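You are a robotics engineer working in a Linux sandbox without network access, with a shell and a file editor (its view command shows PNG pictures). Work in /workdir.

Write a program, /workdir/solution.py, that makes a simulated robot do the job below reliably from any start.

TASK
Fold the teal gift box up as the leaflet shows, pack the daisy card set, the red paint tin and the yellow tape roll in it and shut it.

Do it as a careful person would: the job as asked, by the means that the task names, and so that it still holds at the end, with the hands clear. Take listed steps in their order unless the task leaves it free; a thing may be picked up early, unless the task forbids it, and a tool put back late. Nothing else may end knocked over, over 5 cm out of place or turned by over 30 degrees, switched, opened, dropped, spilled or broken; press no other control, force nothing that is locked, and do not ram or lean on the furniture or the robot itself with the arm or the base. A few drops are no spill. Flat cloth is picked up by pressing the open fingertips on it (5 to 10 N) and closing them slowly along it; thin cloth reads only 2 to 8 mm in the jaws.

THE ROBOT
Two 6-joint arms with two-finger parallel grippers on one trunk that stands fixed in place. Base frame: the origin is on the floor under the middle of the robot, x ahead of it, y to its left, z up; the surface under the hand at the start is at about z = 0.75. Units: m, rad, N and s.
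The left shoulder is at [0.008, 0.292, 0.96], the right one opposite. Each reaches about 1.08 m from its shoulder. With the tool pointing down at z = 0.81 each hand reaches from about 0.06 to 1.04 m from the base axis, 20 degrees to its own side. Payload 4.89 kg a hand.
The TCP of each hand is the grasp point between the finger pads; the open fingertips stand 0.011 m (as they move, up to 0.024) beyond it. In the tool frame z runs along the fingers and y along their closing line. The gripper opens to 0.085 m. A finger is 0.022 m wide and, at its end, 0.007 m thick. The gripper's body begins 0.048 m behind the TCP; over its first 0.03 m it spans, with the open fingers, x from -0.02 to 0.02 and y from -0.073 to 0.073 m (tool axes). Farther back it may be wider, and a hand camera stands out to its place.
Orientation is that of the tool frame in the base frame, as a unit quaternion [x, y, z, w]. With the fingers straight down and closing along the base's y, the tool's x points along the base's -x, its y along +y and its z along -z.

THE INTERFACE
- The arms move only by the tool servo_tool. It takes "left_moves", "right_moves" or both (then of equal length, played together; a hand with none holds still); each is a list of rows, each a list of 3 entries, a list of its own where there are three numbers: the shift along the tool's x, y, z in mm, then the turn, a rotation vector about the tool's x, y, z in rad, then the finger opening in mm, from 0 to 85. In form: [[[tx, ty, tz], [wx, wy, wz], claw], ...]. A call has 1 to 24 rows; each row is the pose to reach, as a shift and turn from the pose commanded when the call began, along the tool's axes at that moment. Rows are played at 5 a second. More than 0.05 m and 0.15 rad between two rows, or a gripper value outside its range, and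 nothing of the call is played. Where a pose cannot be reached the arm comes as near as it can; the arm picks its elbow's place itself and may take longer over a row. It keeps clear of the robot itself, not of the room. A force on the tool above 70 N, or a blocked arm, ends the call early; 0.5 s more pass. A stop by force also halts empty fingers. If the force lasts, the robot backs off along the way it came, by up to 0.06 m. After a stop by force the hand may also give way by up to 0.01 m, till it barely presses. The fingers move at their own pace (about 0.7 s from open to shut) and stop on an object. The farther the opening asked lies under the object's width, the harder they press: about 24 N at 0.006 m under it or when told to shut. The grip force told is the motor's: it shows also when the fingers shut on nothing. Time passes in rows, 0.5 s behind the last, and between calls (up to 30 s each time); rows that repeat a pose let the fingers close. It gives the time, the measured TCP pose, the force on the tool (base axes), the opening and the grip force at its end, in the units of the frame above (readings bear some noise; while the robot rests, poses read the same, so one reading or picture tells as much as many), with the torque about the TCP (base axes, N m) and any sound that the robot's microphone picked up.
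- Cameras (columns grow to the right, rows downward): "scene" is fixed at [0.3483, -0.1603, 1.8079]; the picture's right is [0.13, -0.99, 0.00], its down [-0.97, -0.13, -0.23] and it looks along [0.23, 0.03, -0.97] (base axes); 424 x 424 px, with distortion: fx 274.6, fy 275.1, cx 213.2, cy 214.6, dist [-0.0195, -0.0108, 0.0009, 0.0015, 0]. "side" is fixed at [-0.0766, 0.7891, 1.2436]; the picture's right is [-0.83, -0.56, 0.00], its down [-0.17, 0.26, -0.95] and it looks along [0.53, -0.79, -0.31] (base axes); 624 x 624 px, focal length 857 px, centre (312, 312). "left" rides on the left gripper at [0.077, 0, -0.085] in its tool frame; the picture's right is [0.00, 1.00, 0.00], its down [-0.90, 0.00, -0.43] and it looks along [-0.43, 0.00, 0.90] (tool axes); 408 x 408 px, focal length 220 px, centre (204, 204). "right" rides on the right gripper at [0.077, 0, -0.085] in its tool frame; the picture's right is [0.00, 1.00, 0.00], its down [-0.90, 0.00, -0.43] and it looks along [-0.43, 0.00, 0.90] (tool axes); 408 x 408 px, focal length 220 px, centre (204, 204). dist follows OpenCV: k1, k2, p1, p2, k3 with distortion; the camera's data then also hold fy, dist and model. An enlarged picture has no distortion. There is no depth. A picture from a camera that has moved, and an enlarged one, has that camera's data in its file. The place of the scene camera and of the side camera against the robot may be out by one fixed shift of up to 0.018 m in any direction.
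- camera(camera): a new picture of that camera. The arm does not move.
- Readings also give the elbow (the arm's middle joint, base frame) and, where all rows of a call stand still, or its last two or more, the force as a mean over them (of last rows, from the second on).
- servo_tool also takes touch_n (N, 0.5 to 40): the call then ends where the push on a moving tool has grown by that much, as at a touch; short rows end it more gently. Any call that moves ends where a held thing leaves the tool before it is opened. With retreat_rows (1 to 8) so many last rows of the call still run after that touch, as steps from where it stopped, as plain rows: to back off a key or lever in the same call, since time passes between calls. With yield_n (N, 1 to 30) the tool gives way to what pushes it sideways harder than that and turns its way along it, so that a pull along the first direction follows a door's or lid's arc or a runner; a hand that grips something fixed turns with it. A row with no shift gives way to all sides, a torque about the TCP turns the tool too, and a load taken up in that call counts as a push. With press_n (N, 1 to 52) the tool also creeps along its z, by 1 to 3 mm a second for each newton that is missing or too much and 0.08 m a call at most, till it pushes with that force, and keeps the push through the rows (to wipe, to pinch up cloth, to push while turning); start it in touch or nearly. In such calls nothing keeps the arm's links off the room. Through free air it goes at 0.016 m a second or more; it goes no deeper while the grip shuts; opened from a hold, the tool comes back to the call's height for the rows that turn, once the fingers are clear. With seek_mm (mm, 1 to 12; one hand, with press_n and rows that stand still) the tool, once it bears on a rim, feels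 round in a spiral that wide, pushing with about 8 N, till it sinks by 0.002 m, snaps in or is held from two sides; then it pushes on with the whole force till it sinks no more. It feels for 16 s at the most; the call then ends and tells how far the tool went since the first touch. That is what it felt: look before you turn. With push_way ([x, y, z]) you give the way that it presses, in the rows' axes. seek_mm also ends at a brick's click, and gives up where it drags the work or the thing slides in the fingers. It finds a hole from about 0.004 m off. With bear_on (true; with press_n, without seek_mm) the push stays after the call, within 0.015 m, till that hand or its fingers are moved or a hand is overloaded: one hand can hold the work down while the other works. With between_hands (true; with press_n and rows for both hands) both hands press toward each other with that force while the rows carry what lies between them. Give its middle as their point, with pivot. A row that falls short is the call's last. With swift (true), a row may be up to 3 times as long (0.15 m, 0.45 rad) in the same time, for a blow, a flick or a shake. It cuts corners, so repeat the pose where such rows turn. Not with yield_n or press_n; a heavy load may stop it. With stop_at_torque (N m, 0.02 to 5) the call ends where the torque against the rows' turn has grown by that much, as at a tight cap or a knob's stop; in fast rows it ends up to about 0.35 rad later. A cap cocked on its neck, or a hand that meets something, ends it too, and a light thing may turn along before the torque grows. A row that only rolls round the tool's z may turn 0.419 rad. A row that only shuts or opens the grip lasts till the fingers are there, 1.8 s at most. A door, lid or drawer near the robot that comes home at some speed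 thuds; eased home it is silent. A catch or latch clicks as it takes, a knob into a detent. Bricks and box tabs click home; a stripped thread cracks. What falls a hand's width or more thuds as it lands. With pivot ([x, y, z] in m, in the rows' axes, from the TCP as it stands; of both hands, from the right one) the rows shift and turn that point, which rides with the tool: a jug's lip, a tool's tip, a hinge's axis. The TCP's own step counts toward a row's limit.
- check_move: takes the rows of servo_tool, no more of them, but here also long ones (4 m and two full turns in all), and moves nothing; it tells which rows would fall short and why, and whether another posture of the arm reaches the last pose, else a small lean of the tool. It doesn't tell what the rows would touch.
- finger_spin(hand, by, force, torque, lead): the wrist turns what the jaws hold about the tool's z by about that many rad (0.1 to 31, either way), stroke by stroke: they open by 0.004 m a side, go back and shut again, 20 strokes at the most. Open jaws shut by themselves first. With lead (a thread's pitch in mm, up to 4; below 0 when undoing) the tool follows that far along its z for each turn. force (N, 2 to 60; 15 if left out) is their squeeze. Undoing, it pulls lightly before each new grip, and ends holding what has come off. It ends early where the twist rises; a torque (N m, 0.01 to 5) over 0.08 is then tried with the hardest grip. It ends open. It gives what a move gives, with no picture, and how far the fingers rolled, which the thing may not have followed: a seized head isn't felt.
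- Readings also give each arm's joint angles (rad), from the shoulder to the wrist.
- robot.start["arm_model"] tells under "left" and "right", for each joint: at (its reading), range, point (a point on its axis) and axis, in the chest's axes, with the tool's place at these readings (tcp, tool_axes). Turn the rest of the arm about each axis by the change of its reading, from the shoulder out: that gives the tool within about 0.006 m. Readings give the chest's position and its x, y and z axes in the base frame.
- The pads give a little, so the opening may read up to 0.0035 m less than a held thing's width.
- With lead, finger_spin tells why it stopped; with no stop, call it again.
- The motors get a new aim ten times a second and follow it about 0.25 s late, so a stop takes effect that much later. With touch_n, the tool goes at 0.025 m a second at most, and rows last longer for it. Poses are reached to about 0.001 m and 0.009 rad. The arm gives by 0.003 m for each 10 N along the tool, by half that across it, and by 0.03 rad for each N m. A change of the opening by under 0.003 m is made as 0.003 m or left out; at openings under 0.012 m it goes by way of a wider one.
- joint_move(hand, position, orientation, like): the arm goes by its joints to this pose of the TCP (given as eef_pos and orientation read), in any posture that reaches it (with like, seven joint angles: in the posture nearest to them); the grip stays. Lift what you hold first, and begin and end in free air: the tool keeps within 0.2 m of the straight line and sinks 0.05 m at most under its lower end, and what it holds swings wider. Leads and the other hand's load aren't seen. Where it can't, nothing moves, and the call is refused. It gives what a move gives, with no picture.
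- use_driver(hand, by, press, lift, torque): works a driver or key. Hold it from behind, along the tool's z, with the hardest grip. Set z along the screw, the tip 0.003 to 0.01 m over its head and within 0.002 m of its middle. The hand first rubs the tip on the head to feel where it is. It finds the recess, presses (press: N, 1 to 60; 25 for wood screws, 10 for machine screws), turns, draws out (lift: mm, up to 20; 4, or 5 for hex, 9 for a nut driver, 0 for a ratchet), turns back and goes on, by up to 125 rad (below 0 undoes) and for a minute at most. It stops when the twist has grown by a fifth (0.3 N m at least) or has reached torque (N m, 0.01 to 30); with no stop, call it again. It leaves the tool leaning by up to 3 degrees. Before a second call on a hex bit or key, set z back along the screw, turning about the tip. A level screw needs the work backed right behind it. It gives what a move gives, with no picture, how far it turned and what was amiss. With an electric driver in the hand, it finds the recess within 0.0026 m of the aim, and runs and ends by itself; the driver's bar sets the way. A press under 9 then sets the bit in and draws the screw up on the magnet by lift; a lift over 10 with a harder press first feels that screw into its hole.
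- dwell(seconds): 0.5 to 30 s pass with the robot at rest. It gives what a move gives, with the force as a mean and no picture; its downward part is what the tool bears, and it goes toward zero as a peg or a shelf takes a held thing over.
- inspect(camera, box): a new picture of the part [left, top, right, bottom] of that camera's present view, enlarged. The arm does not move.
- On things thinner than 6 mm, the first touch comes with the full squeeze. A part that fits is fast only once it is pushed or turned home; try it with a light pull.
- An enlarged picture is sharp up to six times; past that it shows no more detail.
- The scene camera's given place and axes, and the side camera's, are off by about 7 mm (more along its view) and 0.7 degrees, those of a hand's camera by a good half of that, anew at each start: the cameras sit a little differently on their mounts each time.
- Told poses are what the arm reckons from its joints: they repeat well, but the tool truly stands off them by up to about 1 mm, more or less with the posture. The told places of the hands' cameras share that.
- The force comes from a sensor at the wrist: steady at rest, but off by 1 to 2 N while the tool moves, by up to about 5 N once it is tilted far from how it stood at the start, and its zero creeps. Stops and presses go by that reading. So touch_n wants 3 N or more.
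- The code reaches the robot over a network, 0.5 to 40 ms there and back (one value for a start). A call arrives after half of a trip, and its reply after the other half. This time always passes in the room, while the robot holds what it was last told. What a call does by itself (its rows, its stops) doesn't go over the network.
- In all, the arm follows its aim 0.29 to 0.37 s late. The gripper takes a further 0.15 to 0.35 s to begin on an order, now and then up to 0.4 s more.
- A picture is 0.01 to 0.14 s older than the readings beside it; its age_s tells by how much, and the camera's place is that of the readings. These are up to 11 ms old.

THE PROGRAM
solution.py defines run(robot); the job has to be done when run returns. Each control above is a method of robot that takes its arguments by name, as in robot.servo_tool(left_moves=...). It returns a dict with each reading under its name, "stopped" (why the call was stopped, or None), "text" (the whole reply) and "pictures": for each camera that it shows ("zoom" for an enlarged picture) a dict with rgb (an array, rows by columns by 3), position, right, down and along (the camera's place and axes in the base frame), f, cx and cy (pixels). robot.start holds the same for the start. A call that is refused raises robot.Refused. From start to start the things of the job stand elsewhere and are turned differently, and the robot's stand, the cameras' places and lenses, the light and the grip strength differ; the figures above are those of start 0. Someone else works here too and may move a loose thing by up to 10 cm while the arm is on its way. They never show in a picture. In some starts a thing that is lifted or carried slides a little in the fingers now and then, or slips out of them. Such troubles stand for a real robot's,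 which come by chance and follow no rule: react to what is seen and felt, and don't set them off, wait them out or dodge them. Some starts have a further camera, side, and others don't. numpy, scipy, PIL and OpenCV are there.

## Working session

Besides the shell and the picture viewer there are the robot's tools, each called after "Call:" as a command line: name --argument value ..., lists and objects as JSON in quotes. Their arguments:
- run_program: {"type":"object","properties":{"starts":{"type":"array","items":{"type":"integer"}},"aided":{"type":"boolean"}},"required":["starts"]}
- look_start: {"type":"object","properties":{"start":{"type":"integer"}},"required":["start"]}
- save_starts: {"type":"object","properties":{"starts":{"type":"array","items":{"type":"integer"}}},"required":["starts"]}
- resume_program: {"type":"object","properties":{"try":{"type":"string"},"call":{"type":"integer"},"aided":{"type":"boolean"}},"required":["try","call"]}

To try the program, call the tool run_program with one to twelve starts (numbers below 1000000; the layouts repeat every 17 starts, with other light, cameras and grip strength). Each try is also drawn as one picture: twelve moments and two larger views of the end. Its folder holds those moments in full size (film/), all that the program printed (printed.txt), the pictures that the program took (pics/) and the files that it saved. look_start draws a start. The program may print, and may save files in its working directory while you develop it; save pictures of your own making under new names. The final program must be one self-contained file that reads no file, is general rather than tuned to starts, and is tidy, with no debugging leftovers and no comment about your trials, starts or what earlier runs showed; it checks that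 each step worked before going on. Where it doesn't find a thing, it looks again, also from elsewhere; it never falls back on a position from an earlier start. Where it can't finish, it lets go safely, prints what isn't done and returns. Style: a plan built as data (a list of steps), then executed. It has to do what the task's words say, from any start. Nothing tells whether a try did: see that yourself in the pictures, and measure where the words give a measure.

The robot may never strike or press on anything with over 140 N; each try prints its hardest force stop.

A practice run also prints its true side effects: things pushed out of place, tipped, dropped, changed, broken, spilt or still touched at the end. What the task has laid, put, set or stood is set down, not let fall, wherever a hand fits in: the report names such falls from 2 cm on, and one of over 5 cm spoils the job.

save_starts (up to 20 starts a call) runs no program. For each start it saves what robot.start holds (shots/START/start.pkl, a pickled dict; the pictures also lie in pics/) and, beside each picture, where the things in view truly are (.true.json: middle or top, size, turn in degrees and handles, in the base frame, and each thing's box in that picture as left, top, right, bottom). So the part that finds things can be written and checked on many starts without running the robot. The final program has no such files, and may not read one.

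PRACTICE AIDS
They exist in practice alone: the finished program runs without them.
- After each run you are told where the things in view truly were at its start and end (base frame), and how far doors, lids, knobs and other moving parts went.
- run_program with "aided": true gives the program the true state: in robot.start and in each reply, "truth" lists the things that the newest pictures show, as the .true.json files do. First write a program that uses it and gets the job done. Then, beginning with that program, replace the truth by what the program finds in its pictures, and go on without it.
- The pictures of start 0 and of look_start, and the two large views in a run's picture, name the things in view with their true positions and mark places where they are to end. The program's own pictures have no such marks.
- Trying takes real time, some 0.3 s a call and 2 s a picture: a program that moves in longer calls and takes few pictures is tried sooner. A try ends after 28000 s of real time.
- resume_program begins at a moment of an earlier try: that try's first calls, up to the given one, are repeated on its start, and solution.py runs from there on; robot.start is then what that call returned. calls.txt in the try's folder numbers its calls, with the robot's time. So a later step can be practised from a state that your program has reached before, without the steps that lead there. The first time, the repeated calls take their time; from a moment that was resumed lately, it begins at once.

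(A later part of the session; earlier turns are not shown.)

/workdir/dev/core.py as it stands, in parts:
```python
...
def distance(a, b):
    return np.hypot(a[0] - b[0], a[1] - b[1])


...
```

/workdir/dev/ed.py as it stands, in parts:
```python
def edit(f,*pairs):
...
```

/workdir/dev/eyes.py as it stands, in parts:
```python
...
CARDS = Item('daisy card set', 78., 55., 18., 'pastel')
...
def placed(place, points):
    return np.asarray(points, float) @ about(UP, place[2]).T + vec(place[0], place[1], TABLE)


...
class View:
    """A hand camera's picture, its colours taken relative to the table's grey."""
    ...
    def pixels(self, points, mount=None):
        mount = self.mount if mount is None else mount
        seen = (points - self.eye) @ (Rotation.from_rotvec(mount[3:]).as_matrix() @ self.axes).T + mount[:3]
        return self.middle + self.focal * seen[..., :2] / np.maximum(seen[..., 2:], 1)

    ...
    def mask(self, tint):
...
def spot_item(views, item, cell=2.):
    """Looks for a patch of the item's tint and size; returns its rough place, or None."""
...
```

```bash
cd /workdir; cat dev/lid.py; cat dev/spy.py; cat dev/pv.py dev/t5.py dev/ed.py dev/build.py dev/final.py dev/tm.py dev/inj1.py dev/inj2.py
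```

```text
    # ------------------------------------------------------------ the lid

    def on_lid(self, slope, point, R, grip, lies=None):
        """A pose given in the frame of the raised lid: x across, y away from the back wall's crease, z to its inside."""
        turned, lies = (about(UP, self.box.yaw) @ about((1, 0, 0), a) for a in (slope, lies or slope))
        return tip_pose(self.at(0, 69.1, 1.5) + lies @ point, turned @ R, grip)

    def shift_tray(self):
        """Takes the tray by its front wall to where both wings of the lid are in reach."""
        A = self.arms
        pinch = lambda grip: tip_pose(self.at(0, -65.6, 18), self.attitude(180), grip)
        self.locate('right')
        A.fly({'right': pinch(36)}, 850)
        A.grip('right', 0)
        self.box = LID_HOME
        A.go('right', pinch(0), step=10, turn=3, hold=1)
        A.grip('right', 36)
        self.locate('right')
        return distance(self.box, LID_HOME) < 12 and abs(self.box.yaw - LID_HOME.yaw) < 4

    def raise_back(self):
        """One hand tips the tray back, which lets the other get a finger under the lid and swing it up."""
        A = self.arms
        self.locate('right')
        scoop = lambda r, a: self.scoop_pose((0, 69.1), 90, 180, r, a, min(45, 90 - a), 50)
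        self.slip_under('left', scoop(225, 0), scoop(178, 0), vec(0, -65.6, 18), vec(0, -70.6, 0), (1, 0, 0), 180, 7)
        self.pin('right', 10)
        A.go('left', [scoop(176 - a / 5, a) for a in np.linspace(5, 98, 14)], hold=1)
        note('back up', A.force('left'), snap=True)
        A.go('left', [scoop(160, a) for a in np.linspace(90, 40, 6)] + [scoop(230, 40)])
        self.expect({'back wall': 40, **{name: 0 for name in LID[1:]}})
        wing_edges = vec(*[(x, y, CARD) for x in (-117.4, 117.4) for y in range(165, 196, 10)])
        view = self.locate('left')
        return view.shows('teal', placed(self.box, folded('lid', wing_edges, {'back wall': 33}))) > .7

    def lid_flap(self, name):
        """A point of the crease, its axis, the way out from it and how the hand comes at it, in the lid's frame."""
        if name == 'flap':
            return vec(0, 167, 0), vec(1, 0, 0), vec(0, 1, 0), attitude(180, 90, 90)
        side = SIDE[name.split()[0]]
        return vec(87 * side, 139, 0), vec(0, -side, 0), vec(side, 0, 0), about(UP, -20 * side) @ attitude(180, 90, 90)

    def bend(self, name, angle):
        """Pinches a wing or the flap and turns it about its crease."""
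        A = self.arms
        self.hold('right', 10)
        root, axis, out, R = self.lid_flap(name)
        r, slopes = (5, (60, 35)) if name == 'flap' else (20, (67, 64))

        def pose(a, grip, away=0., lies=None):
            T = about(axis, a)
            return self.on_lid(np.interp(a, (35, angle), slopes), root + T @ out * (r + away), T @ R, grip, lies)

        A.fly({'left': pose(0, 76, 50 - r, 42)}, 930)
        A.go('left', [pose(0, 76, 3, 42), pose(0, 24)], step=12)
        A.grip('left', 0)
        A.go('left', [pose(a, 0) for a in np.linspace(0, angle, 16)], turn=8.4, hold=1)
        caught = A.pose('left').grip > CARD / 2
        note('bent', A.pose('left').grip, snap=True)
        rest = .52 * angle
        A.go('left', [pose(a, 0) for a in np.linspace(angle, rest, 8)], turn=8.4)
        A.go('left', pose(rest, 26), hold=3)
        A.go('left', pose(rest, 26, 45), step=15)
        self.folds[name] = rest
        return caught

    def squeeze(self, name):
        """Presses a bent wing flat onto the lid, so that it springs back to a right angle."""
        A = self.arms
        self.hold('right', 10)
        root, axis, out, R = self.lid_flap(name)

        def pose(a, spare=0., away=0., lies=None):
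            cant = min(60, (180 - a) / 2)
            T = about(axis, -cant)
            touch = about(axis, a) @ (23 * out - CARD / 2 * UP)
            grip = (touch[2] + CARD / 2) / cos(cant)
            middle = touch + T @ (10 * out - (grip - spare * (not lies)) / 2 * UP) + away * out
            return self.on_lid(70, root + middle, T @ R, max(0, grip + spare), lies)

        A.fly({'left': pose(44, 52, 45, 32)}, 930)
        A.go('left', [pose(44, 52, 0, lies) for lies in (28, 43, 56)] + [pose(44, 30), pose(44, 2)], step=12, hold=1)
        A.go('left', [pose(a) for a in np.linspace(55, 100, 5)], step=6, hold=1)
        A.go('left', [pose(a) for a in np.linspace(110, 160, 6)] + [pose(172), pose(172)._replace(grip=0)], step=6, hold=3)
        doubled = 1.5 * CARD < A.pose('left').grip < 3 * CARD
        note('squeezed', A.pose('left').grip, snap=True)
        A.go('left', [pose(a, 4) for a in (150, 125, 100)] + [pose(85, 40, 5, 40), pose(85, 40, 45, 36)], step=12)
        self.folds[name] = 94
        return doubled

    def lid_pose(self, wall, lid, along, press=0.):
        """One finger on the lid's outside and the other behind the back wall, with the two at these slopes."""
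        y = 69.1 + 39.1 * cos(wall) + along * cos(lid) + (CARD / 2 - press) * sin(lid)
        z = 1.5 + 39.1 * sin(wall) + along * sin(lid) - (CARD / 2 - press) * cos(lid)
        return tip_pose(self.at(0, y, z), self.attitude(180, min(192 - lid, 38), 90), 55, -27.5 - PAD * (lid < 150))

    def flap_pose(self, lid, flap, press=0.):
        """Closed fingertips on the flap's outside."""
        a = lid + flap
        y = 69.1 + 127.8 * cos(lid) + 16 * cos(a) + (CARD / 2 - press) * sin(a)
        z = 40.6 + 127.8 * sin(lid) + 16 * sin(a) - (CARD / 2 - press) * cos(a)
        return tip_pose(self.at(0, y, z), self.attitude(180, 65, -90), 0, PAD * (a > 245))

    def shut(self):
        """The flap's own spring against the inner wall keeps the lid shut, so it is bent no further than needed."""
        A = self.arms
        self.locate('left')
        before = lambda y, z: self.front_pose(y, z, 65, 0)
        tuck = 93 if self.folds.get('lid') else 89
        A.fly({'left': self.lid_pose(30, 30, 175)}, self.headroom())
        self.press('right', self.front_pose(8, 40, 30, 0), 25)
        A.go('left', [self.lid_pose(30, 30, 116)] + [self.lid_pose(min(a - 4, 91), a, np.interp(a, (100, 135), (116, 60)))
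                                                     for a in np.linspace(45, 135, 9)], step=20, hold=1)
        self.follow()
        A.ease('right')
        A.go('right', before(-46, 75), step=15)
        A.go('left', [self.lid_pose(90, a, 55) for a in (143, 152, 162)], step=8, hold=2)
        note('162', A.force('left'), snap=True)
        A.go('right', [self.flap_pose(162, 50, -12), self.flap_pose(162, 50)], step=12)
        A.go('right', [self.flap_pose(162, a, (a - 50) / 10) for a in np.linspace(60, tuck, 5)], step=4, hold=1)
        note('tucked', A.force('left'), A.force('right'), snap=True)
        A.move({'left': [self.lid_pose(90, a, 55, 2) for a in (166, 169)] + [self.lid_pose(90, 172, 55, 3)],
                'right': [self.flap_pose(a, tuck, 4) for a in (166, 169)]}, step=2, hold=1)
        note('172', A.force('left'), A.force('right'), snap=True)
        A.go('right', before(-41, 70), step=6)
        A.move({'left': self.lid_pose(90, 180, 55, 5)}, step=3, hold=2, touch_n=20)
        note('home', A.force('left'), A.tip('left', -27.5) - self.at(0, 0), snap=True)
        A.go('left', [A.shifted('left', 4 * self.way(90)), A.shifted('left', 4 * self.way(90) + 60 * UP)], step=6)
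        view = self.overlook('left', 90, 20, 170)
        sprung_open = spot_item([view], TIN)
        self.expect(dict(zip(LID, (52, 48, 40) if sprung_open else (87, 93, 86))))
        self.locate('left')
        above_far_side = self.at(88, np.arange(-55, -14, 10.), 52)
        note('gap', view.shows('teal', above_far_side) * 100, sprung_open)
        return not sprung_open and view.shows('teal', above_far_side) < .3

# ======== development only
import pickle, base64, traceback
np.set_printoptions(precision=1, suppress=True, linewidth=200)
class Spy:
    def __init__(s, robot):
        s.r = robot; s.start = dict(robot.start); s.Refused = robot.Refused; s.n = CALL0; s.truth = robot.start.get('truth', []); s.views = []; s.t = 0
        s.cams = {c: p for c, p in s.start.get('pictures', {}).items() if c in ('side', 'scene')}
        s.start['pictures'] = {h: {'rgb': np.zeros((408, 408, 3))} for h in HANDS}
        s.log = open('log.txt', 'w'); s.out = open('notes.txt', 'w'); s.job = None
    def say(s, *a):
        s.out.write(f'[{s.n} {s.t:.0f}s] ' + ' '.join(f'{x:.1f}' if isinstance(x, (float, np.floating)) else str(np.array(x)) if isinstance(x, Place) else str(x) for x in a) + '\n'); s.out.flush()
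    def __getattr__(s, name):
        f = getattr(s.r, name)
        def call(**kw):
            r = f(**kw); s.n += 1; s.t = r.get('t', s.t)
            if r.get('pictures') and 'truth' in r: s.truth = r['truth']
            if name == 'inspect' and kw['camera'] in HANDS:
                J = s.job; s.views.append(dict(n=s.n, cam=kw['camera'], pic=r['pictures']['zoom'], truth=r.get('truth'), folds=dict(J.folds), unsure=set(J.unsure), box=J.box and tuple(J.box), mount=J.mounts[kw['camera']].copy()))
            extra = [l for l in r['text'].split('\n') if not l.startswith(('t:', 'left_', 'right_', 'chest', 'left joints', 'right joints', 'head')) and 'as much as was asked' not in l and 'times; it has' not in l and 'stops so far' not in l and l.strip()]
            if extra and name == 'servo_tool' and not ('touch_n' in kw and 'touch' in extra[0] and len(extra) == 1): s.say('   TEXT', ' / '.join(extra)[:160])
            if 'left_eef_pos' in r:
                s.log.write(f"{s.n} {name} t={r['t']} " + ' | '.join(f"{np.array(r[h+'_eef_pos'])*1000} F{np.array(r[h+'_ft_force'])} w{r[h+'_gripper_width']*1000:.1f} g{r[h+'_grip_force']} q{list(r[h+'_joint angles'])}" for h in HANDS) + '\n'); s.log.flush()
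            return r
        return call
    def snap(s, radius=170):
        if not s.cams:
            for c in ('side', 'scene'):
                try: s.cams[c] = s.camera(camera=c)['pictures'][c]; break
                except s.Refused: pass
        cam = 'side' if 'side' in s.cams else 'scene'; p = s.cams[cam]
        d = s.job.at(0, 30, 40) / 1000 - p['position']; z = d @ p['along']
        u, v = p['cx'] + p['f'] * (d @ p['right']) / z, p['cy'] + p['f'] * (d @ p['down']) / z
        N = p['rgb'].shape[0]; k = min(p['f'] * radius / 1000 / z, N / 2)
        u, v = np.clip([u, v], k, N - k)
        s.inspect(camera=cam, box=[int(u - k), int(v - k), int(u + k), int(v + k)])
        return s.state()
    def state(s):
        o = []
        for t in s.truth:
            k = ''.join(w[0] for w in t['name'].split()[3:]).upper()
            if 'now' in t and abs(t['now']) > 1.5: o.append(k + f"={t['now']:.0f}")
        return ' '.join(sorted(o)) + ' ' + s.error()
    def error(s):
        p = true_place(s.truth)
        return '' if p is None or not s.job.box else 'err%s' % np.r_[np.array(s.job.box[:2]) - p[:2], wrap(s.job.box[2] - p[2])]
def true_place(truth):
    M = {'back wall': (0, 69.1), 'front wall': (0, -69.1), 'left side': (-91.4, 0), 'right side': (91.4, 0)}
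    box = [t for t in truth or [] if t['name'] == 'teal gift box']
    if not box: return None
    A, B = [(0, 0)], [box[0]['centre'][:2]]
    for t in truth:
        n = t['name'].replace('teal gift box ', '')
        if n in M: A.append(M[n]); B.append(t['pivot'][:2])
    A, B = np.array(A, float), np.array(B) * 1000
    a0, b0 = A.mean(0), B.mean(0); H = (A - a0).T @ (B - b0)
    a = np.degrees(np.arctan2(H[0, 1] - H[1, 0], H[0, 0] + H[1, 1])) if len(A) > 2 else box[0]['yaw']
    return np.r_[b0 - about(UP, a)[:2, :2] @ a0, a]
def note(*a, snap=False, quiet=False):
    if quiet: SPY.log.write('# ' + ' '.join(map(str, a)) + '\n'); return
    SPY.say('  ', *a, SPY.snap() if snap and SNAPS else '')
def wrapped(name, after):
    f = getattr(Job, name)
    def g(self, *a, **k):
        r = f(self, *a, **k); after(self, r, *a); return r
    setattr(Job, name, g)
wrapped('locate', lambda J, r, *a: note('located', J.box, SPY.state()))
def seen(J, r, view, item):
    t = [t for t in SPY.truth if t['name'] == item.name]
    if r and t: note('see', item.tint, r, J.items[item], 'err%s' % np.r_[np.array(J.items[item][:2]) - np.array(t[0]['centre'][:2]) * 1000, wrap(J.items[item][2] - t[0]['yaw'], 180)] if t else '')
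wrapped('see', seen)
def run(robot):
    global SPY
    SPY = spy = Spy(robot); J = spy.job = Job(spy); A = J.arms; states = {}; first = 0
    if STATE:
        first, box, J.folds, items, J.mounts, A.pressing, J.anchor, J.unsure, aim = pickle.loads(base64.b64decode(STATE))
        J.box = Place(*box); J.items = {i: Place(*items[i.name]) for i in ITEMS}; A.aim = {h: Pose(*aim[h]) for h in HANDS}
    try:
        for number, step in list(enumerate(PLAN))[first:LAST]:
            if J.box: states[number] = (spy.n, base64.b64encode(pickle.dumps((number, tuple(J.box), J.folds, {i.name: tuple(p) for i, p in J.items.items()}, J.mounts, A.pressing, J.anchor, J.unsure, {h: tuple(A.aim[h]) for h in HANDS}))).decode())
            spy.say('STEP', number, step.what)
            amiss = perform(J, step, TRIES)
            if amiss:
                note('failed', snap=True); print('FAILED', number, step.what, amiss[:150]); break
        else:
            if LAST is None or LAST >= len(PLAN): note('end', snap=True)
            else: states[LAST] = (spy.n, base64.b64encode(pickle.dumps((LAST, tuple(J.box), J.folds, {i.name: tuple(p) for i, p in J.items.items()}, J.mounts, A.pressing, J.anchor, J.unsure, {h: tuple(A.aim[h]) for h in HANDS}))).decode())
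    except Exception:
        print(traceback.format_exc()[-700:])
    pickle.dump(states, open('states.pkl', 'wb')); pickle.dump(spy.views, open('views.pkl', 'wb'))
# usage: pv.py RUN call1 call2 ... : the program's pictures at these inspect calls, cropped to the middle
import sys,glob,cv2,numpy as np
r=sys.argv[1]; calls=[int(l.split()[0]) for l in open(f'/workdir/runs/{r}/calls.txt') if 'inspect' in l]
files=dict(zip(calls,sorted(glob.glob(f'/workdir/runs/{r}/pics/*_zoom.png')))); T=[]
for a in sys.argv[2:]:
    im=cv2.resize(cv2.imread(files[int(a)])[50:320,70:340],(400,400),interpolation=cv2.INTER_CUBIC); cv2.putText(im,a,(5,20),0,.6,(0,0,255),2); T.append(im)
T+=[T[0]*0]*(-len(T)%4 if len(T)>4 else 0)
cv2.imwrite('/tmp/m.png',np.vstack([np.hstack(T[i:i+4]) for i in range(0,len(T),4)]))
# offline: is each item seen in the tray in the view before shutting?
import sys,pickle,re
exec(''.join(open(f'/workdir/dev/{f}.py').read() for f in 'core eyes job'.split()))
for r in sys.argv[1:]:
    t=open(f'/workdir/runs/{r}/notes.txt').read(); m=re.search(r'\[(\d+) \d+s\] STEP \d+ shut',t)
    if not m: continue
    V=pickle.load(open(f'/workdir/runs/{r}/views.pkl','rb')); v=[v for v in V if v['n']>int(m[1])][0]
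    J=Job.__new__(Job); J.folds=v['folds']; J.unsure=v['unsure']; J.box=Place(*v['box']); J.items={}
    view=View(v['pic'],v['mount']); print(r,[(J.packed(view,i),np.round(local(J.box,placed(J.items[i],(0,0,0)))[:2]) if i in J.items else None) for i in ITEMS])
def edit(f,*pairs):
    p='/workdir/dev/%s.py'%f; s=open(p).read()
    for a,b in pairs:
        if isinstance(a,tuple):
            i=s.index(a[0]); j=s.index(a[1],i) if a[1] else len(s); s=s[:i]+b+s[j:]
        else:
            assert a in s,(f,a); s=s.replace(a,b)
    open(p,'w').write(s)
# usage: build.py [last=N] [tries=N] [snaps=0/1] [from=RUN:STEP]
import sys,pickle
o=dict(a.split('=') for a in sys.argv[1:]); state,call='',0
if 'from' in o:
    r,k=o['from'].split(':'); call,state=pickle.load(open(f'/workdir/runs/{r}/states.pkl','rb'))[int(k)]; print('resume',r,'call',call)
s=''.join(open(f'/workdir/dev/{f}.py').read() for f in 'core eyes job fold lid main'.split())
s+=f"\nLAST={o.get('last')}; TRIES={o.get('tries',1)}; SNAPS={o.get('snaps',1)}; CALL0={call}; STATE={state!r}\n"+open('/workdir/dev/spy.py').read()
if 'inject' in o: s+=open('/workdir/dev/%s.py'%o['inject']).read()
compile(s,'solution.py','exec'); open('/workdir/solution.py','w').write(s)
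s=''.join(open(f'/workdir/dev/{f}.py').read() for f in 'core eyes job fold lid main'.split())
s=''.join(l for l in s.splitlines(True) if not l.lstrip().startswith('note('))
compile(s,'solution.py','exec'); assert 'note(' not in s and 'SPY' not in s
open('/workdir/solution.py','w').write(s); print(len(s.splitlines()),'lines; longest',max(map(len,s.splitlines())))
import sys
r,a,b=sys.argv[1],int(sys.argv[2]),int(sys.argv[3])
C=[(int(x[0]),float(x[1]),x[3]) for x in (l.split() for l in open(f'/workdir/runs/{r}/calls.txt'))]
print(' '.join(f"{n}:{'I@%.0f'%t if c=='inspect' else '%.1f'%(t-C[i-1][1])}" for i,(n,t,c) in enumerate(C) if a<=n<=b))

_click=Job.click; _n=[0]
def click(self):
    _n[0]+=1
    return _n[0]>1 and _click(self)
Job.click=click

_fp=Job.flap_pose
Job.flap_pose=lambda self,lid,flap,press=0.: _fp(self,lid,flap if self.folds.get('lid') else min(flap,62),press if self.folds.get('lid') else 0)
```

```bash
cd /workdir; ls runs | tail -30; ls runs/055_start1016; grep -c . runs/055_start1016/calls.txt; python3 dev/pv.py 055_start1016 368 371 374 377; ls runs/055_start1016/pics | tail -8; cat runs/055_start1016/pics/$(ls runs/055_start1016/pics | grep json | tail -1)
```

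```text
048_start7
048_start8
049_start8
050_start1
050_start11
050_start12
050_start16
050_start3
050_start8
051_start0
051_start1
051_start2
051_start3
051_start4
051_start8
052_start1
053_start1
054_start8
055_start1004
055_start1008
055_start1009
055_start1010
055_start1011
055_start1012
055_start1013
055_start1014
055_start1016
055_start1017
055_start1018
055_start1019
calls.txt
film
film.png
pics
printed.txt
solution.py
534
561_zoom.json
561_zoom.png
564_zoom.json
564_zoom.png
587_zoom.json
587_zoom.png
590_zoom.json
590_zoom.png
{"position": [0.5723, 0.2116, 1.0854], "right": [1.0, 0.0017, 0.0021], "down": [0.0007, -0.9041, 0.4274], "along": [0.0027, -0.4274, -0.9041], "f": 219.8, "cx": 204.0, "cy": 204.0, "age_s": 0.129}
```

View /tmp/m.png

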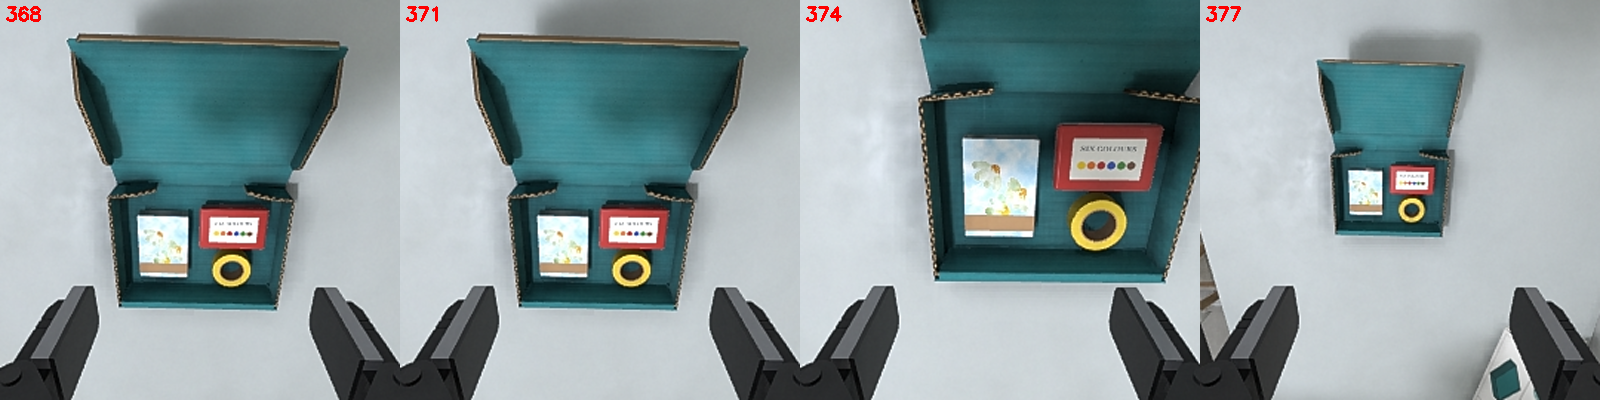

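```bash
cd /workdir; cat > dev/ld.py <<'E'
import sys,glob,json
exec(''.join(open(f'/workdir/dev/{f}.py').read() for f in 'core eyes job'.split()))
np.set_printoptions(precision=2,suppress=True,linewidth=200)
def load(r):
    calls=[int(l.split()[0]) for l in open(f'/workdir/runs/{r}/calls.txt') if 'inspect' in l]
    out={}
    for c,f in zip(calls,sorted(glob.glob(f'/workdir/runs/{r}/pics/*_zoom.png'))):
        d=json.load(open(f[:-3]+'json')); d['rgb']=cv2.imread(f)[...,::-1]; out[c]=d
    return out
E
cat > /tmp/a.py <<'E'
exec(open('/workdir/dev/ld.py').read())
P=load('055_start1016'); T=[]
for c in (368,374,377):
    v=View(P[c],np.zeros(6)); print(c,spot_item([v],CARDS))
    T.append(np.vstack([P[c]['rgb'][...,::-1]]+[np.dstack([v.mask(t).astype(np.uint8)*255]*3) for t in ('pastel','table')]))
cv2.imwrite('/tmp/m.png',np.hstack(T))
E
python3 /tmp/a.py
```

```text
368 None
374 None
377 Place(x=np.float64(546.0), y=np.float64(42.0), yaw=-90.0)
```

View /tmp/m.png

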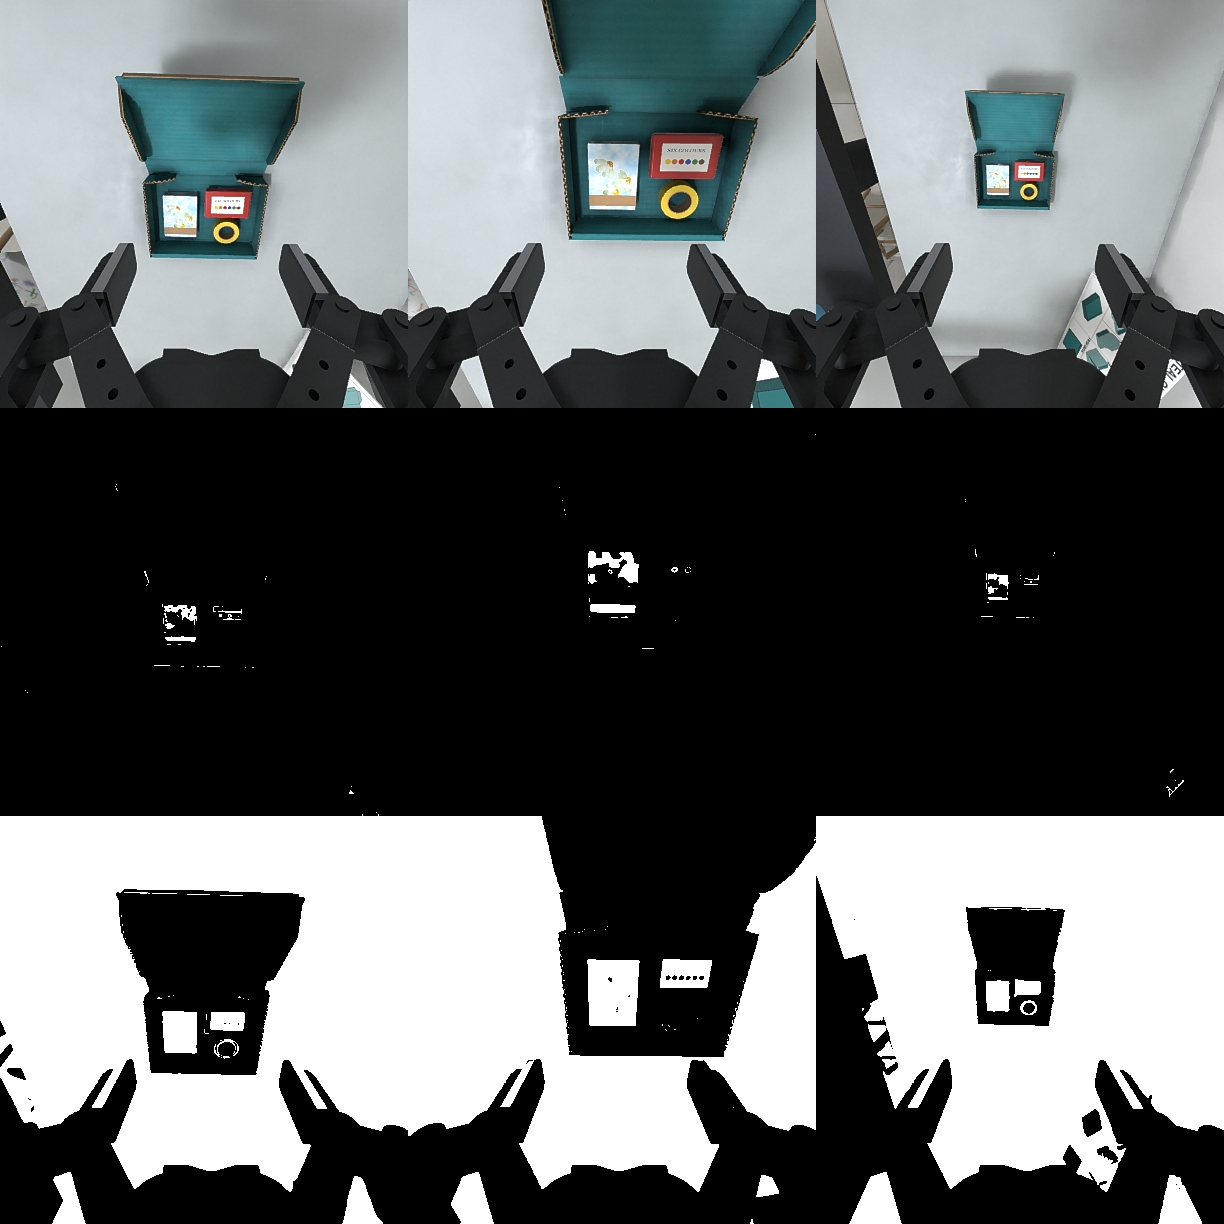

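```bash
cd /workdir; cat > /tmp/a.py <<'E'
exec(open('/workdir/dev/ld.py').read())
import os
rows=[]
for r in sorted(os.listdir('runs')):
    if not r.startswith('055'): continue
    P=load(r); cs=sorted(P); V=[View(P[c],np.zeros(6)) for c in cs[:2]]
    pl=spot_item(V,CARDS)
    if pl is None: V=[View(P[c],np.zeros(6)) for c in cs[:4]]; pl=spot_item(V,CARDS)
    T=[]
    for v,c in zip(V[:2],cs):
        u=v.pixels(placed(pl,(0,0,18))); 
        big=cv2.copyMakeBorder(P[c]['rgb'][...,::-1].copy(),400,400,400,400,0); m=cv2.copyMakeBorder(v.mask('pastel').astype(np.uint8)*255,400,400,400,400,0)
        x,y=np.clip(u,-300,700).astype(int)+400
        T+=[cv2.resize(big[y-30:y+30,x-30:x+30],(150,150),interpolation=cv2.INTER_NEAREST),cv2.resize(np.dstack([m]*3)[y-30:y+30,x-30:x+30],(150,150),interpolation=cv2.INTER_NEAREST)]
    print(r,len(V),np.array(pl),[spot_item([v],CARDS) is not None for v in V], np.median(P[cs[0]]['rgb'][100:200,150:250].reshape(-1,3),axis=0))
    rows.append(np.hstack(T))
cv2.imwrite('/tmp/m.png',np.hstack([np.vstack(rows[:6]),np.vstack(rows[6:])]))
E
python3 /tmp/a.py
```

```text
055_start1004 2 [605.79   6.08   5.71] [True, True] [160. 165. 165.]
055_start1008 2 [505.34 150.43 -77.91] [False, True] [137. 140. 130.]
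055_start1009 2 [580.7  123.22  -9.46] [True, True] [170. 167. 157.]
055_start1010 2 [592.6   80.8   26.57] [True, True] [144. 145. 143.]
055_start1011 2 [ 428. -253.  -90.] [True, True] [166. 165. 159.]
055_start1012 2 [408.5  -77.05  -5.71] [True, True] [148. 150. 148.]
055_start1013 2 [546.62  99.73 -27.9 ] [True, True] [162. 165. 161.]
055_start1014 2 [529.49  60.81  20.22] [True, True] [166. 172. 169.]
055_start1016 2 [386.35  22.73  78.69] [True, True] [184. 191. 194.]
055_start1017 2 [564.38  40.97  32.47] [True, True] [145. 150. 146.]
055_start1018 2 [399.52   8.18  37.87] [True, True] [177. 182. 182.]
055_start1019 2 [307.8  -56.4   63.43] [True, True] [181. 181. 174.]
```

View /tmp/m.png

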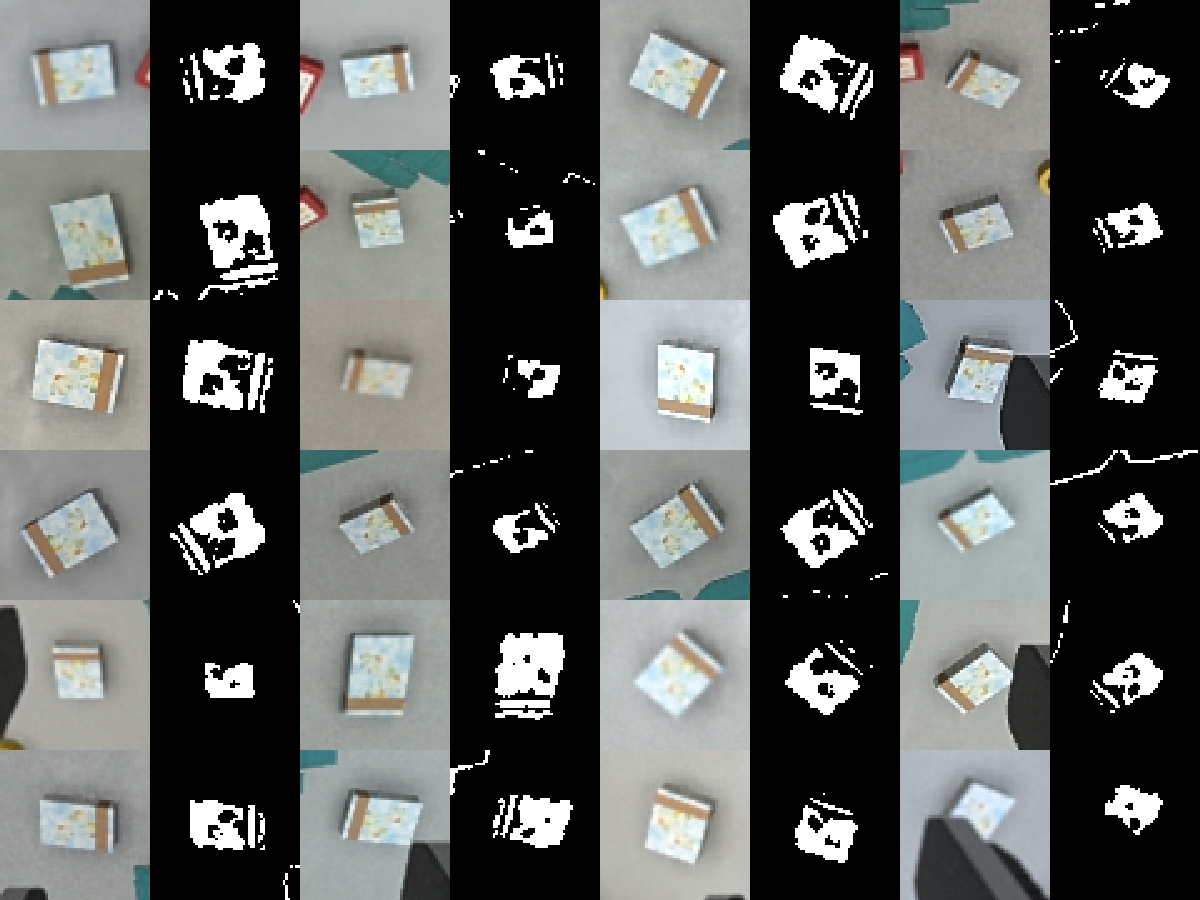

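```bash
cd /workdir; cp -r dev /tmp/dev_055; python3 - <<'E'
import sys; sys.path.insert(0,'dev'); from ed import edit
edit('eyes',("""        self.colour = cv2.GaussianBlur(rgb / np.median(rgb[grey], axis=0), (0, 0), .7)
""","""        table = np.median(rgb[grey], axis=0)
        self.colour = cv2.GaussianBlur(rgb / table, (0, 0), .7)
        self.white = min(1.25, (1 + 257 / table[2]) / 2)
"""),("| (b > 1.25)","| (b > self.white)"))
E
cat > /tmp/a.py <<'E'
exec(open('/workdir/dev/ld.py').read())
import os
from multiprocessing import Pool
def job(r):
    P=load(r); out=[]
    for c in sorted(P):
        v=View(P[c],np.zeros(6)); w=v.white; new=spot_item([v],CARDS); v.white=1.25; old=spot_item([v],CARDS)
        if (old is None)!=(new is None) or old and distance(old,new)>4: out.append((c,round(float(w),2),old and np.round(old).tolist(),new and np.round(new).tolist()))
    return r,len(P),out
with Pool(6) as p:
    for x in p.map(job,[r for r in sorted(os.listdir('runs')) if r.startswith('055')]): print(x)
E
nproc; python3 /tmp/a.py
```

```text
2
('055_start1004', 44, [])
('055_start1008', 36, [])
('055_start1009', 51, [])
('055_start1010', 51, [])
('055_start1011', 45, [])
('055_start1012', 47, [])
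('055_start1013', 51, [])
('055_start1014', 55, [])
('055_start1016', 81, [(23, 1.09, None, [387.0, 11.0, 78.0]), (32, 1.12, None, [388.0, 11.0, 81.0]), (255, 1.11, None, [546.0, -253.0, 83.0]), (368, 1.13, None, [546.0, 41.0, 88.0]), (371, 1.12, None, [546.0, 41.0, 88.0]), (374, 1.08, None, [545.0, 40.0, -90.0]), (391, 1.12, None, [537.0, 25.0, -85.0]), (402, 1.11, None, [538.0, 25.0, -85.0]), (405, 1.12, None, [538.0, 26.0, -85.0]), (419, 1.08, None, [541.0, 42.0, -90.0]), (428, 1.09, None, [541.0, 42.0, -90.0]), (442, 1.12, None, [541.0, 45.0, -90.0]), (445, 1.09, None, [541.0, 42.0, -90.0]), (487, 1.1, None, [533.0, 29.0, -77.0]), (533, 1.12, [593.0, 10.0, -18.0], None)])
('055_start1017', 52, [])
('055_start1018', 51, [])
('055_start1019', 47, [(82, 1.21, [438.0, 458.0, -90.0], [829.0, -359.0, -14.0]), (108, 1.19, None, [418.0, 444.0, -50.0]), (161, 1.2, None, [526.0, 413.0, -80.0]), (168, 1.2, None, [529.0, 411.0, -81.0]), (175, 1.2, None, [530.0, 410.0, -87.0]), (178, 1.2, None, [527.0, 413.0, -90.0])])
```

```bash
cd /workdir; sed -i 's|self.white = min(1.25, (1 + 257 / table\[2\]) / 2)|self.white = min(1.25, 250 / table[2])|' dev/eyes.py; python3 /tmp/a.py | grep -v '\[\])'; cat > /tmp/b.py <<'E'
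import glob,cv2,numpy as np,os
o=[]
for r in sorted(glob.glob('/workdir/runs/*')+glob.glob('/workdir/shots/*')):
    f=sorted(glob.glob(r+'/pics/*left.png')+glob.glob(r+'/*left.png'))
    if f:
        im=cv2.imread(f[0]).astype(float); g=(im.min(2)>.75*im.max(2))&(im.min(2)>.5*np.percentile(im.min(2),95)); o.append((int(np.median(im[g][:,0])),r.split('start')[-1].split('/')[-1]))
print(sorted(set(o)))
E
python3 /tmp/b.py
```

```text
('055_start1016', 81, [(23, 1.15, None, [387.0, 12.0, 78.0]), (32, 1.21, None, [388.0, 12.0, 81.0]), (368, 1.23, None, [546.0, 41.0, 87.0]), (371, 1.21, None, [546.0, 41.0, 87.0]), (374, 1.14, None, [545.0, 40.0, -90.0]), (391, 1.21, None, [537.0, 25.0, -85.0]), (402, 1.2, None, [538.0, 25.0, -85.0]), (405, 1.21, None, [538.0, 26.0, -86.0]), (419, 1.14, None, [541.0, 42.0, -90.0]), (428, 1.16, None, [541.0, 42.0, -90.0]), (442, 1.21, None, [541.0, 46.0, -90.0]), (445, 1.14, None, [541.0, 42.0, -90.0]), (487, 1.17, None, [533.0, 29.0, -77.0]), (533, 1.2, [593.0, 10.0, -18.0], None)])
[(93, '9'), (115, '1008'), (122, '1010'), (124, '7'), (125, '15'), (127, '1017'), (129, '3'), (132, '11'), (132, '18'), (134, '23'), (134, '4'), (136, '1009'), (138, '1012'), (140, '33'), (140, '9'), (141, '0'), (143, '55'), (144, '1011'), (145, '10'), (145, '14'), (148, '8'), (150, '2'), (151, '16'), (151, '25'), (154, '46'), (155, '13'), (158, '9'), (161, '6'), (162, '1013'), (162, '1019'), (162, '5'), (163, '1'), (165, '1004'), (167, '1018'), (172, '12'), (175, '1014'), (199, '1016')]
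```

```bash
cd /workdir; ls runs/055_start1009/film; head -c 1500 runs/055_start1009/calls.txt | head -20; cat runs/055_start1009/printed.txt | head; python3 dev/tm.py 055_start1009 0 120
```

```text
00_0s.png
01_41s.png
02_67s.png
03_105s.png
04_151s.png
05_190s.png
06_273s.png
07_342s.png
08_473s.png
09_655s.png
10_729s.png
11_853s.png
1 3.9 s servo_tool
2 4.7 s servo_tool
3 4.7 s inspect
4 5.6 s servo_tool
5 5.6 s inspect
6 9.8 s servo_tool
7 13.6 s servo_tool
8 14.4 s servo_tool
9 14.5 s inspect
10 16.0 s servo_tool
11 18.4 s servo_tool
12 20.9 s servo_tool
13 22.1 s servo_tool
14 26.6 s servo_tool
15 27.4 s servo_tool
16 29.9 s servo_tool
17 32.0 s servo_tool
18 33.4 s servo_tool
19 36.1 s servo_tool
20 36.9 s servo_tool
1:-849.0 2:0.8 3:I@5 4:0.9 5:I@6 6:4.2 7:3.8 8:0.8 9:I@14 10:1.5 11:2.4 12:2.5 13:1.2 14:4.5 15:0.8 16:2.5 17:2.1 18:1.4 19:2.7 20:0.8 21:4.4 22:0.9 23:0.8 24:I@43 25:1.6 26:2.4 27:2.2 28:1.3 29:5.0 30:0.9 31:0.8 32:2.6 33:2.0 34:1.5 35:3.8 36:0.8 37:0.9 38:I@69 39:1.7 40:2.5 41:1.7 42:2.4 43:0.9 44:I@78 45:2.1 46:0.9 47:I@81 48:2.1 49:2.5 50:2.4 51:1.2 52:3.9 53:0.8 54:0.9 55:2.5 56:2.1 57:1.4 58:4.3 59:0.8 60:I@106 61:0.9 62:I@107 63:4.2 64:0.8 65:I@112 66:0.8 67:I@113 68:4.4 69:5.5 70:1.2 71:0.8 72:1.8 73:0.9 74:5.0 75:0.9 76:2.8 77:0.8 78:0.9 79:I@138 80:5.3 81:0.9 82:1.6 83:1.7 84:4.0 85:0.9 86:4.0 87:3.5 88:0.8 89:I@160 90:4.8 91:1.6 92:1.7 93:3.2 94:0.9 95:4.0 96:3.5 97:0.8 98:I@181 99:4.2 100:1.6 101:1.7 102:1.3 103:0.8 104:4.1 105:4.0 106:0.9 107:I@200 108:3.9 109:0.8 110:I@204 111:0.9 112:I@205 113:4.1 114:0.9 115:I@210 116:0.9 117:I@211 118:4.4 119:3.3 120:0.8
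```

View /workdir/runs/055_start1009/film.png

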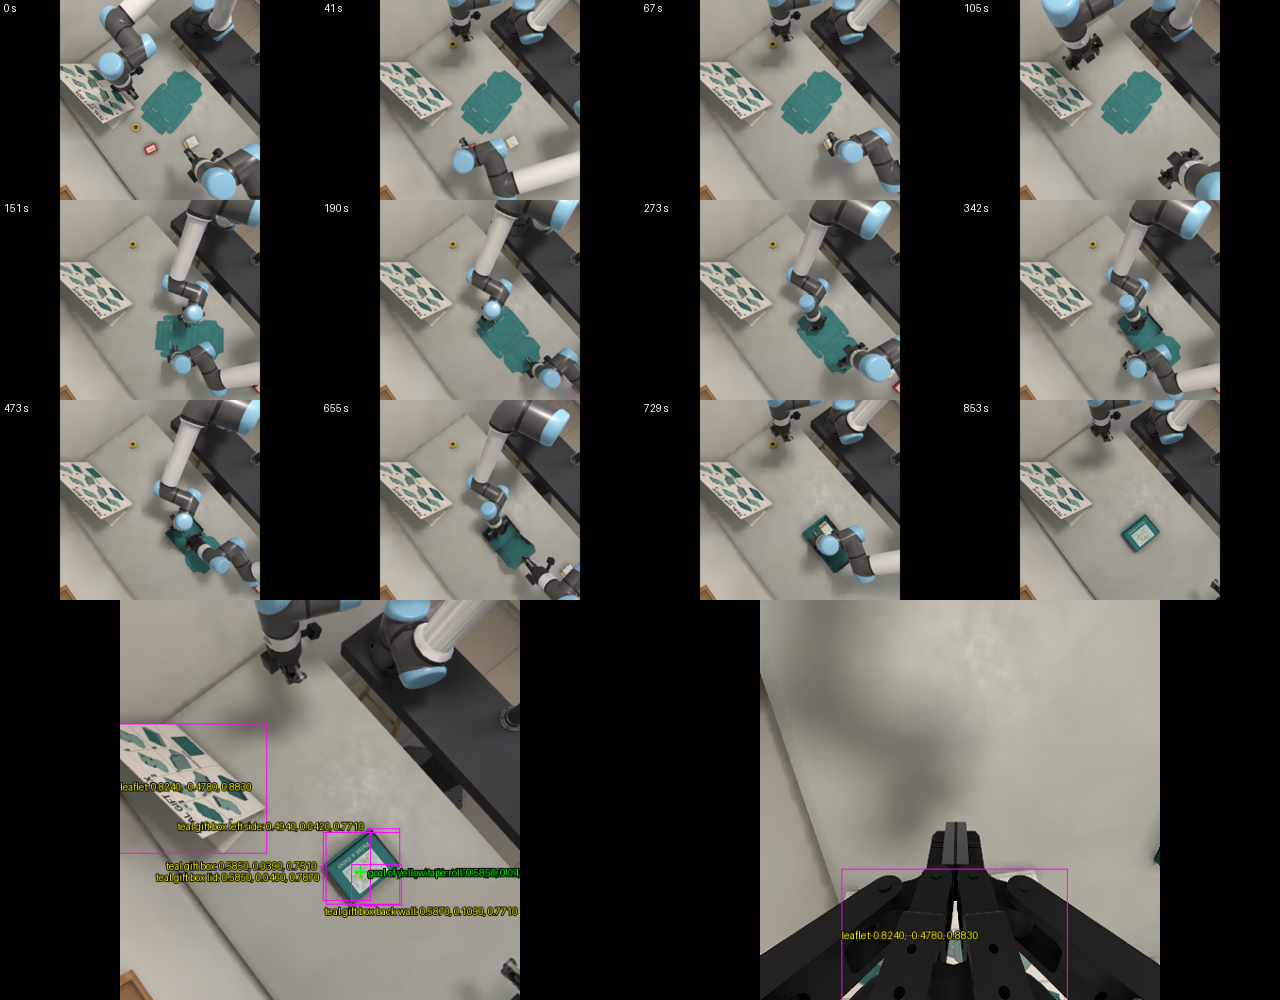

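```bash
cd /workdir; cat > /tmp/c.py <<'E'
import cv2,glob,numpy as np
F=sorted(glob.glob('/workdir/runs/055_start1009/film/*.png')); ims=[cv2.imread(f) for f in F]; print(ims[0].shape)
H=ims[0].shape[0]
def crop(i): return cv2.cvtColor(i[int(.44*H):int(.6*H),int(.1*H):int(.3*H)],cv2.COLOR_BGR2GRAY).astype(np.float32)
for f,i in zip(F,ims): print(f[-10:],np.round(cv2.phaseCorrelate(crop(ims[-1]),crop(i))[0],1))
cv2.imwrite('/tmp/m.png',np.hstack([cv2.resize(i[int(.1*H):int(.8*H),:int(.7*H)],(480,480)) for i in ims[:3]]))
E
python3 /tmp/c.py; ls runs/055_start1009/pics | head -12
```

```text
(400, 640, 3)
/00_0s.png [40. 32.]
01_41s.png [40. 32.]
02_67s.png [40. 32.]
3_105s.png [40. 32.]
4_151s.png [40. 32.]
5_190s.png [40. 32.]
6_273s.png [40. 32.]
7_342s.png [40. 32.]
8_473s.png [40. 32.]
9_655s.png [40. 32.]
0_729s.png [40. 32.]
1_853s.png [40. 32.]
000_left.json
000_left.png
000_right.json
000_right.png
000_scene.json
000_scene.png
000_side.json
000_side.png
003_zoom.json
003_zoom.png
006_zoom.json
006_zoom.png
```

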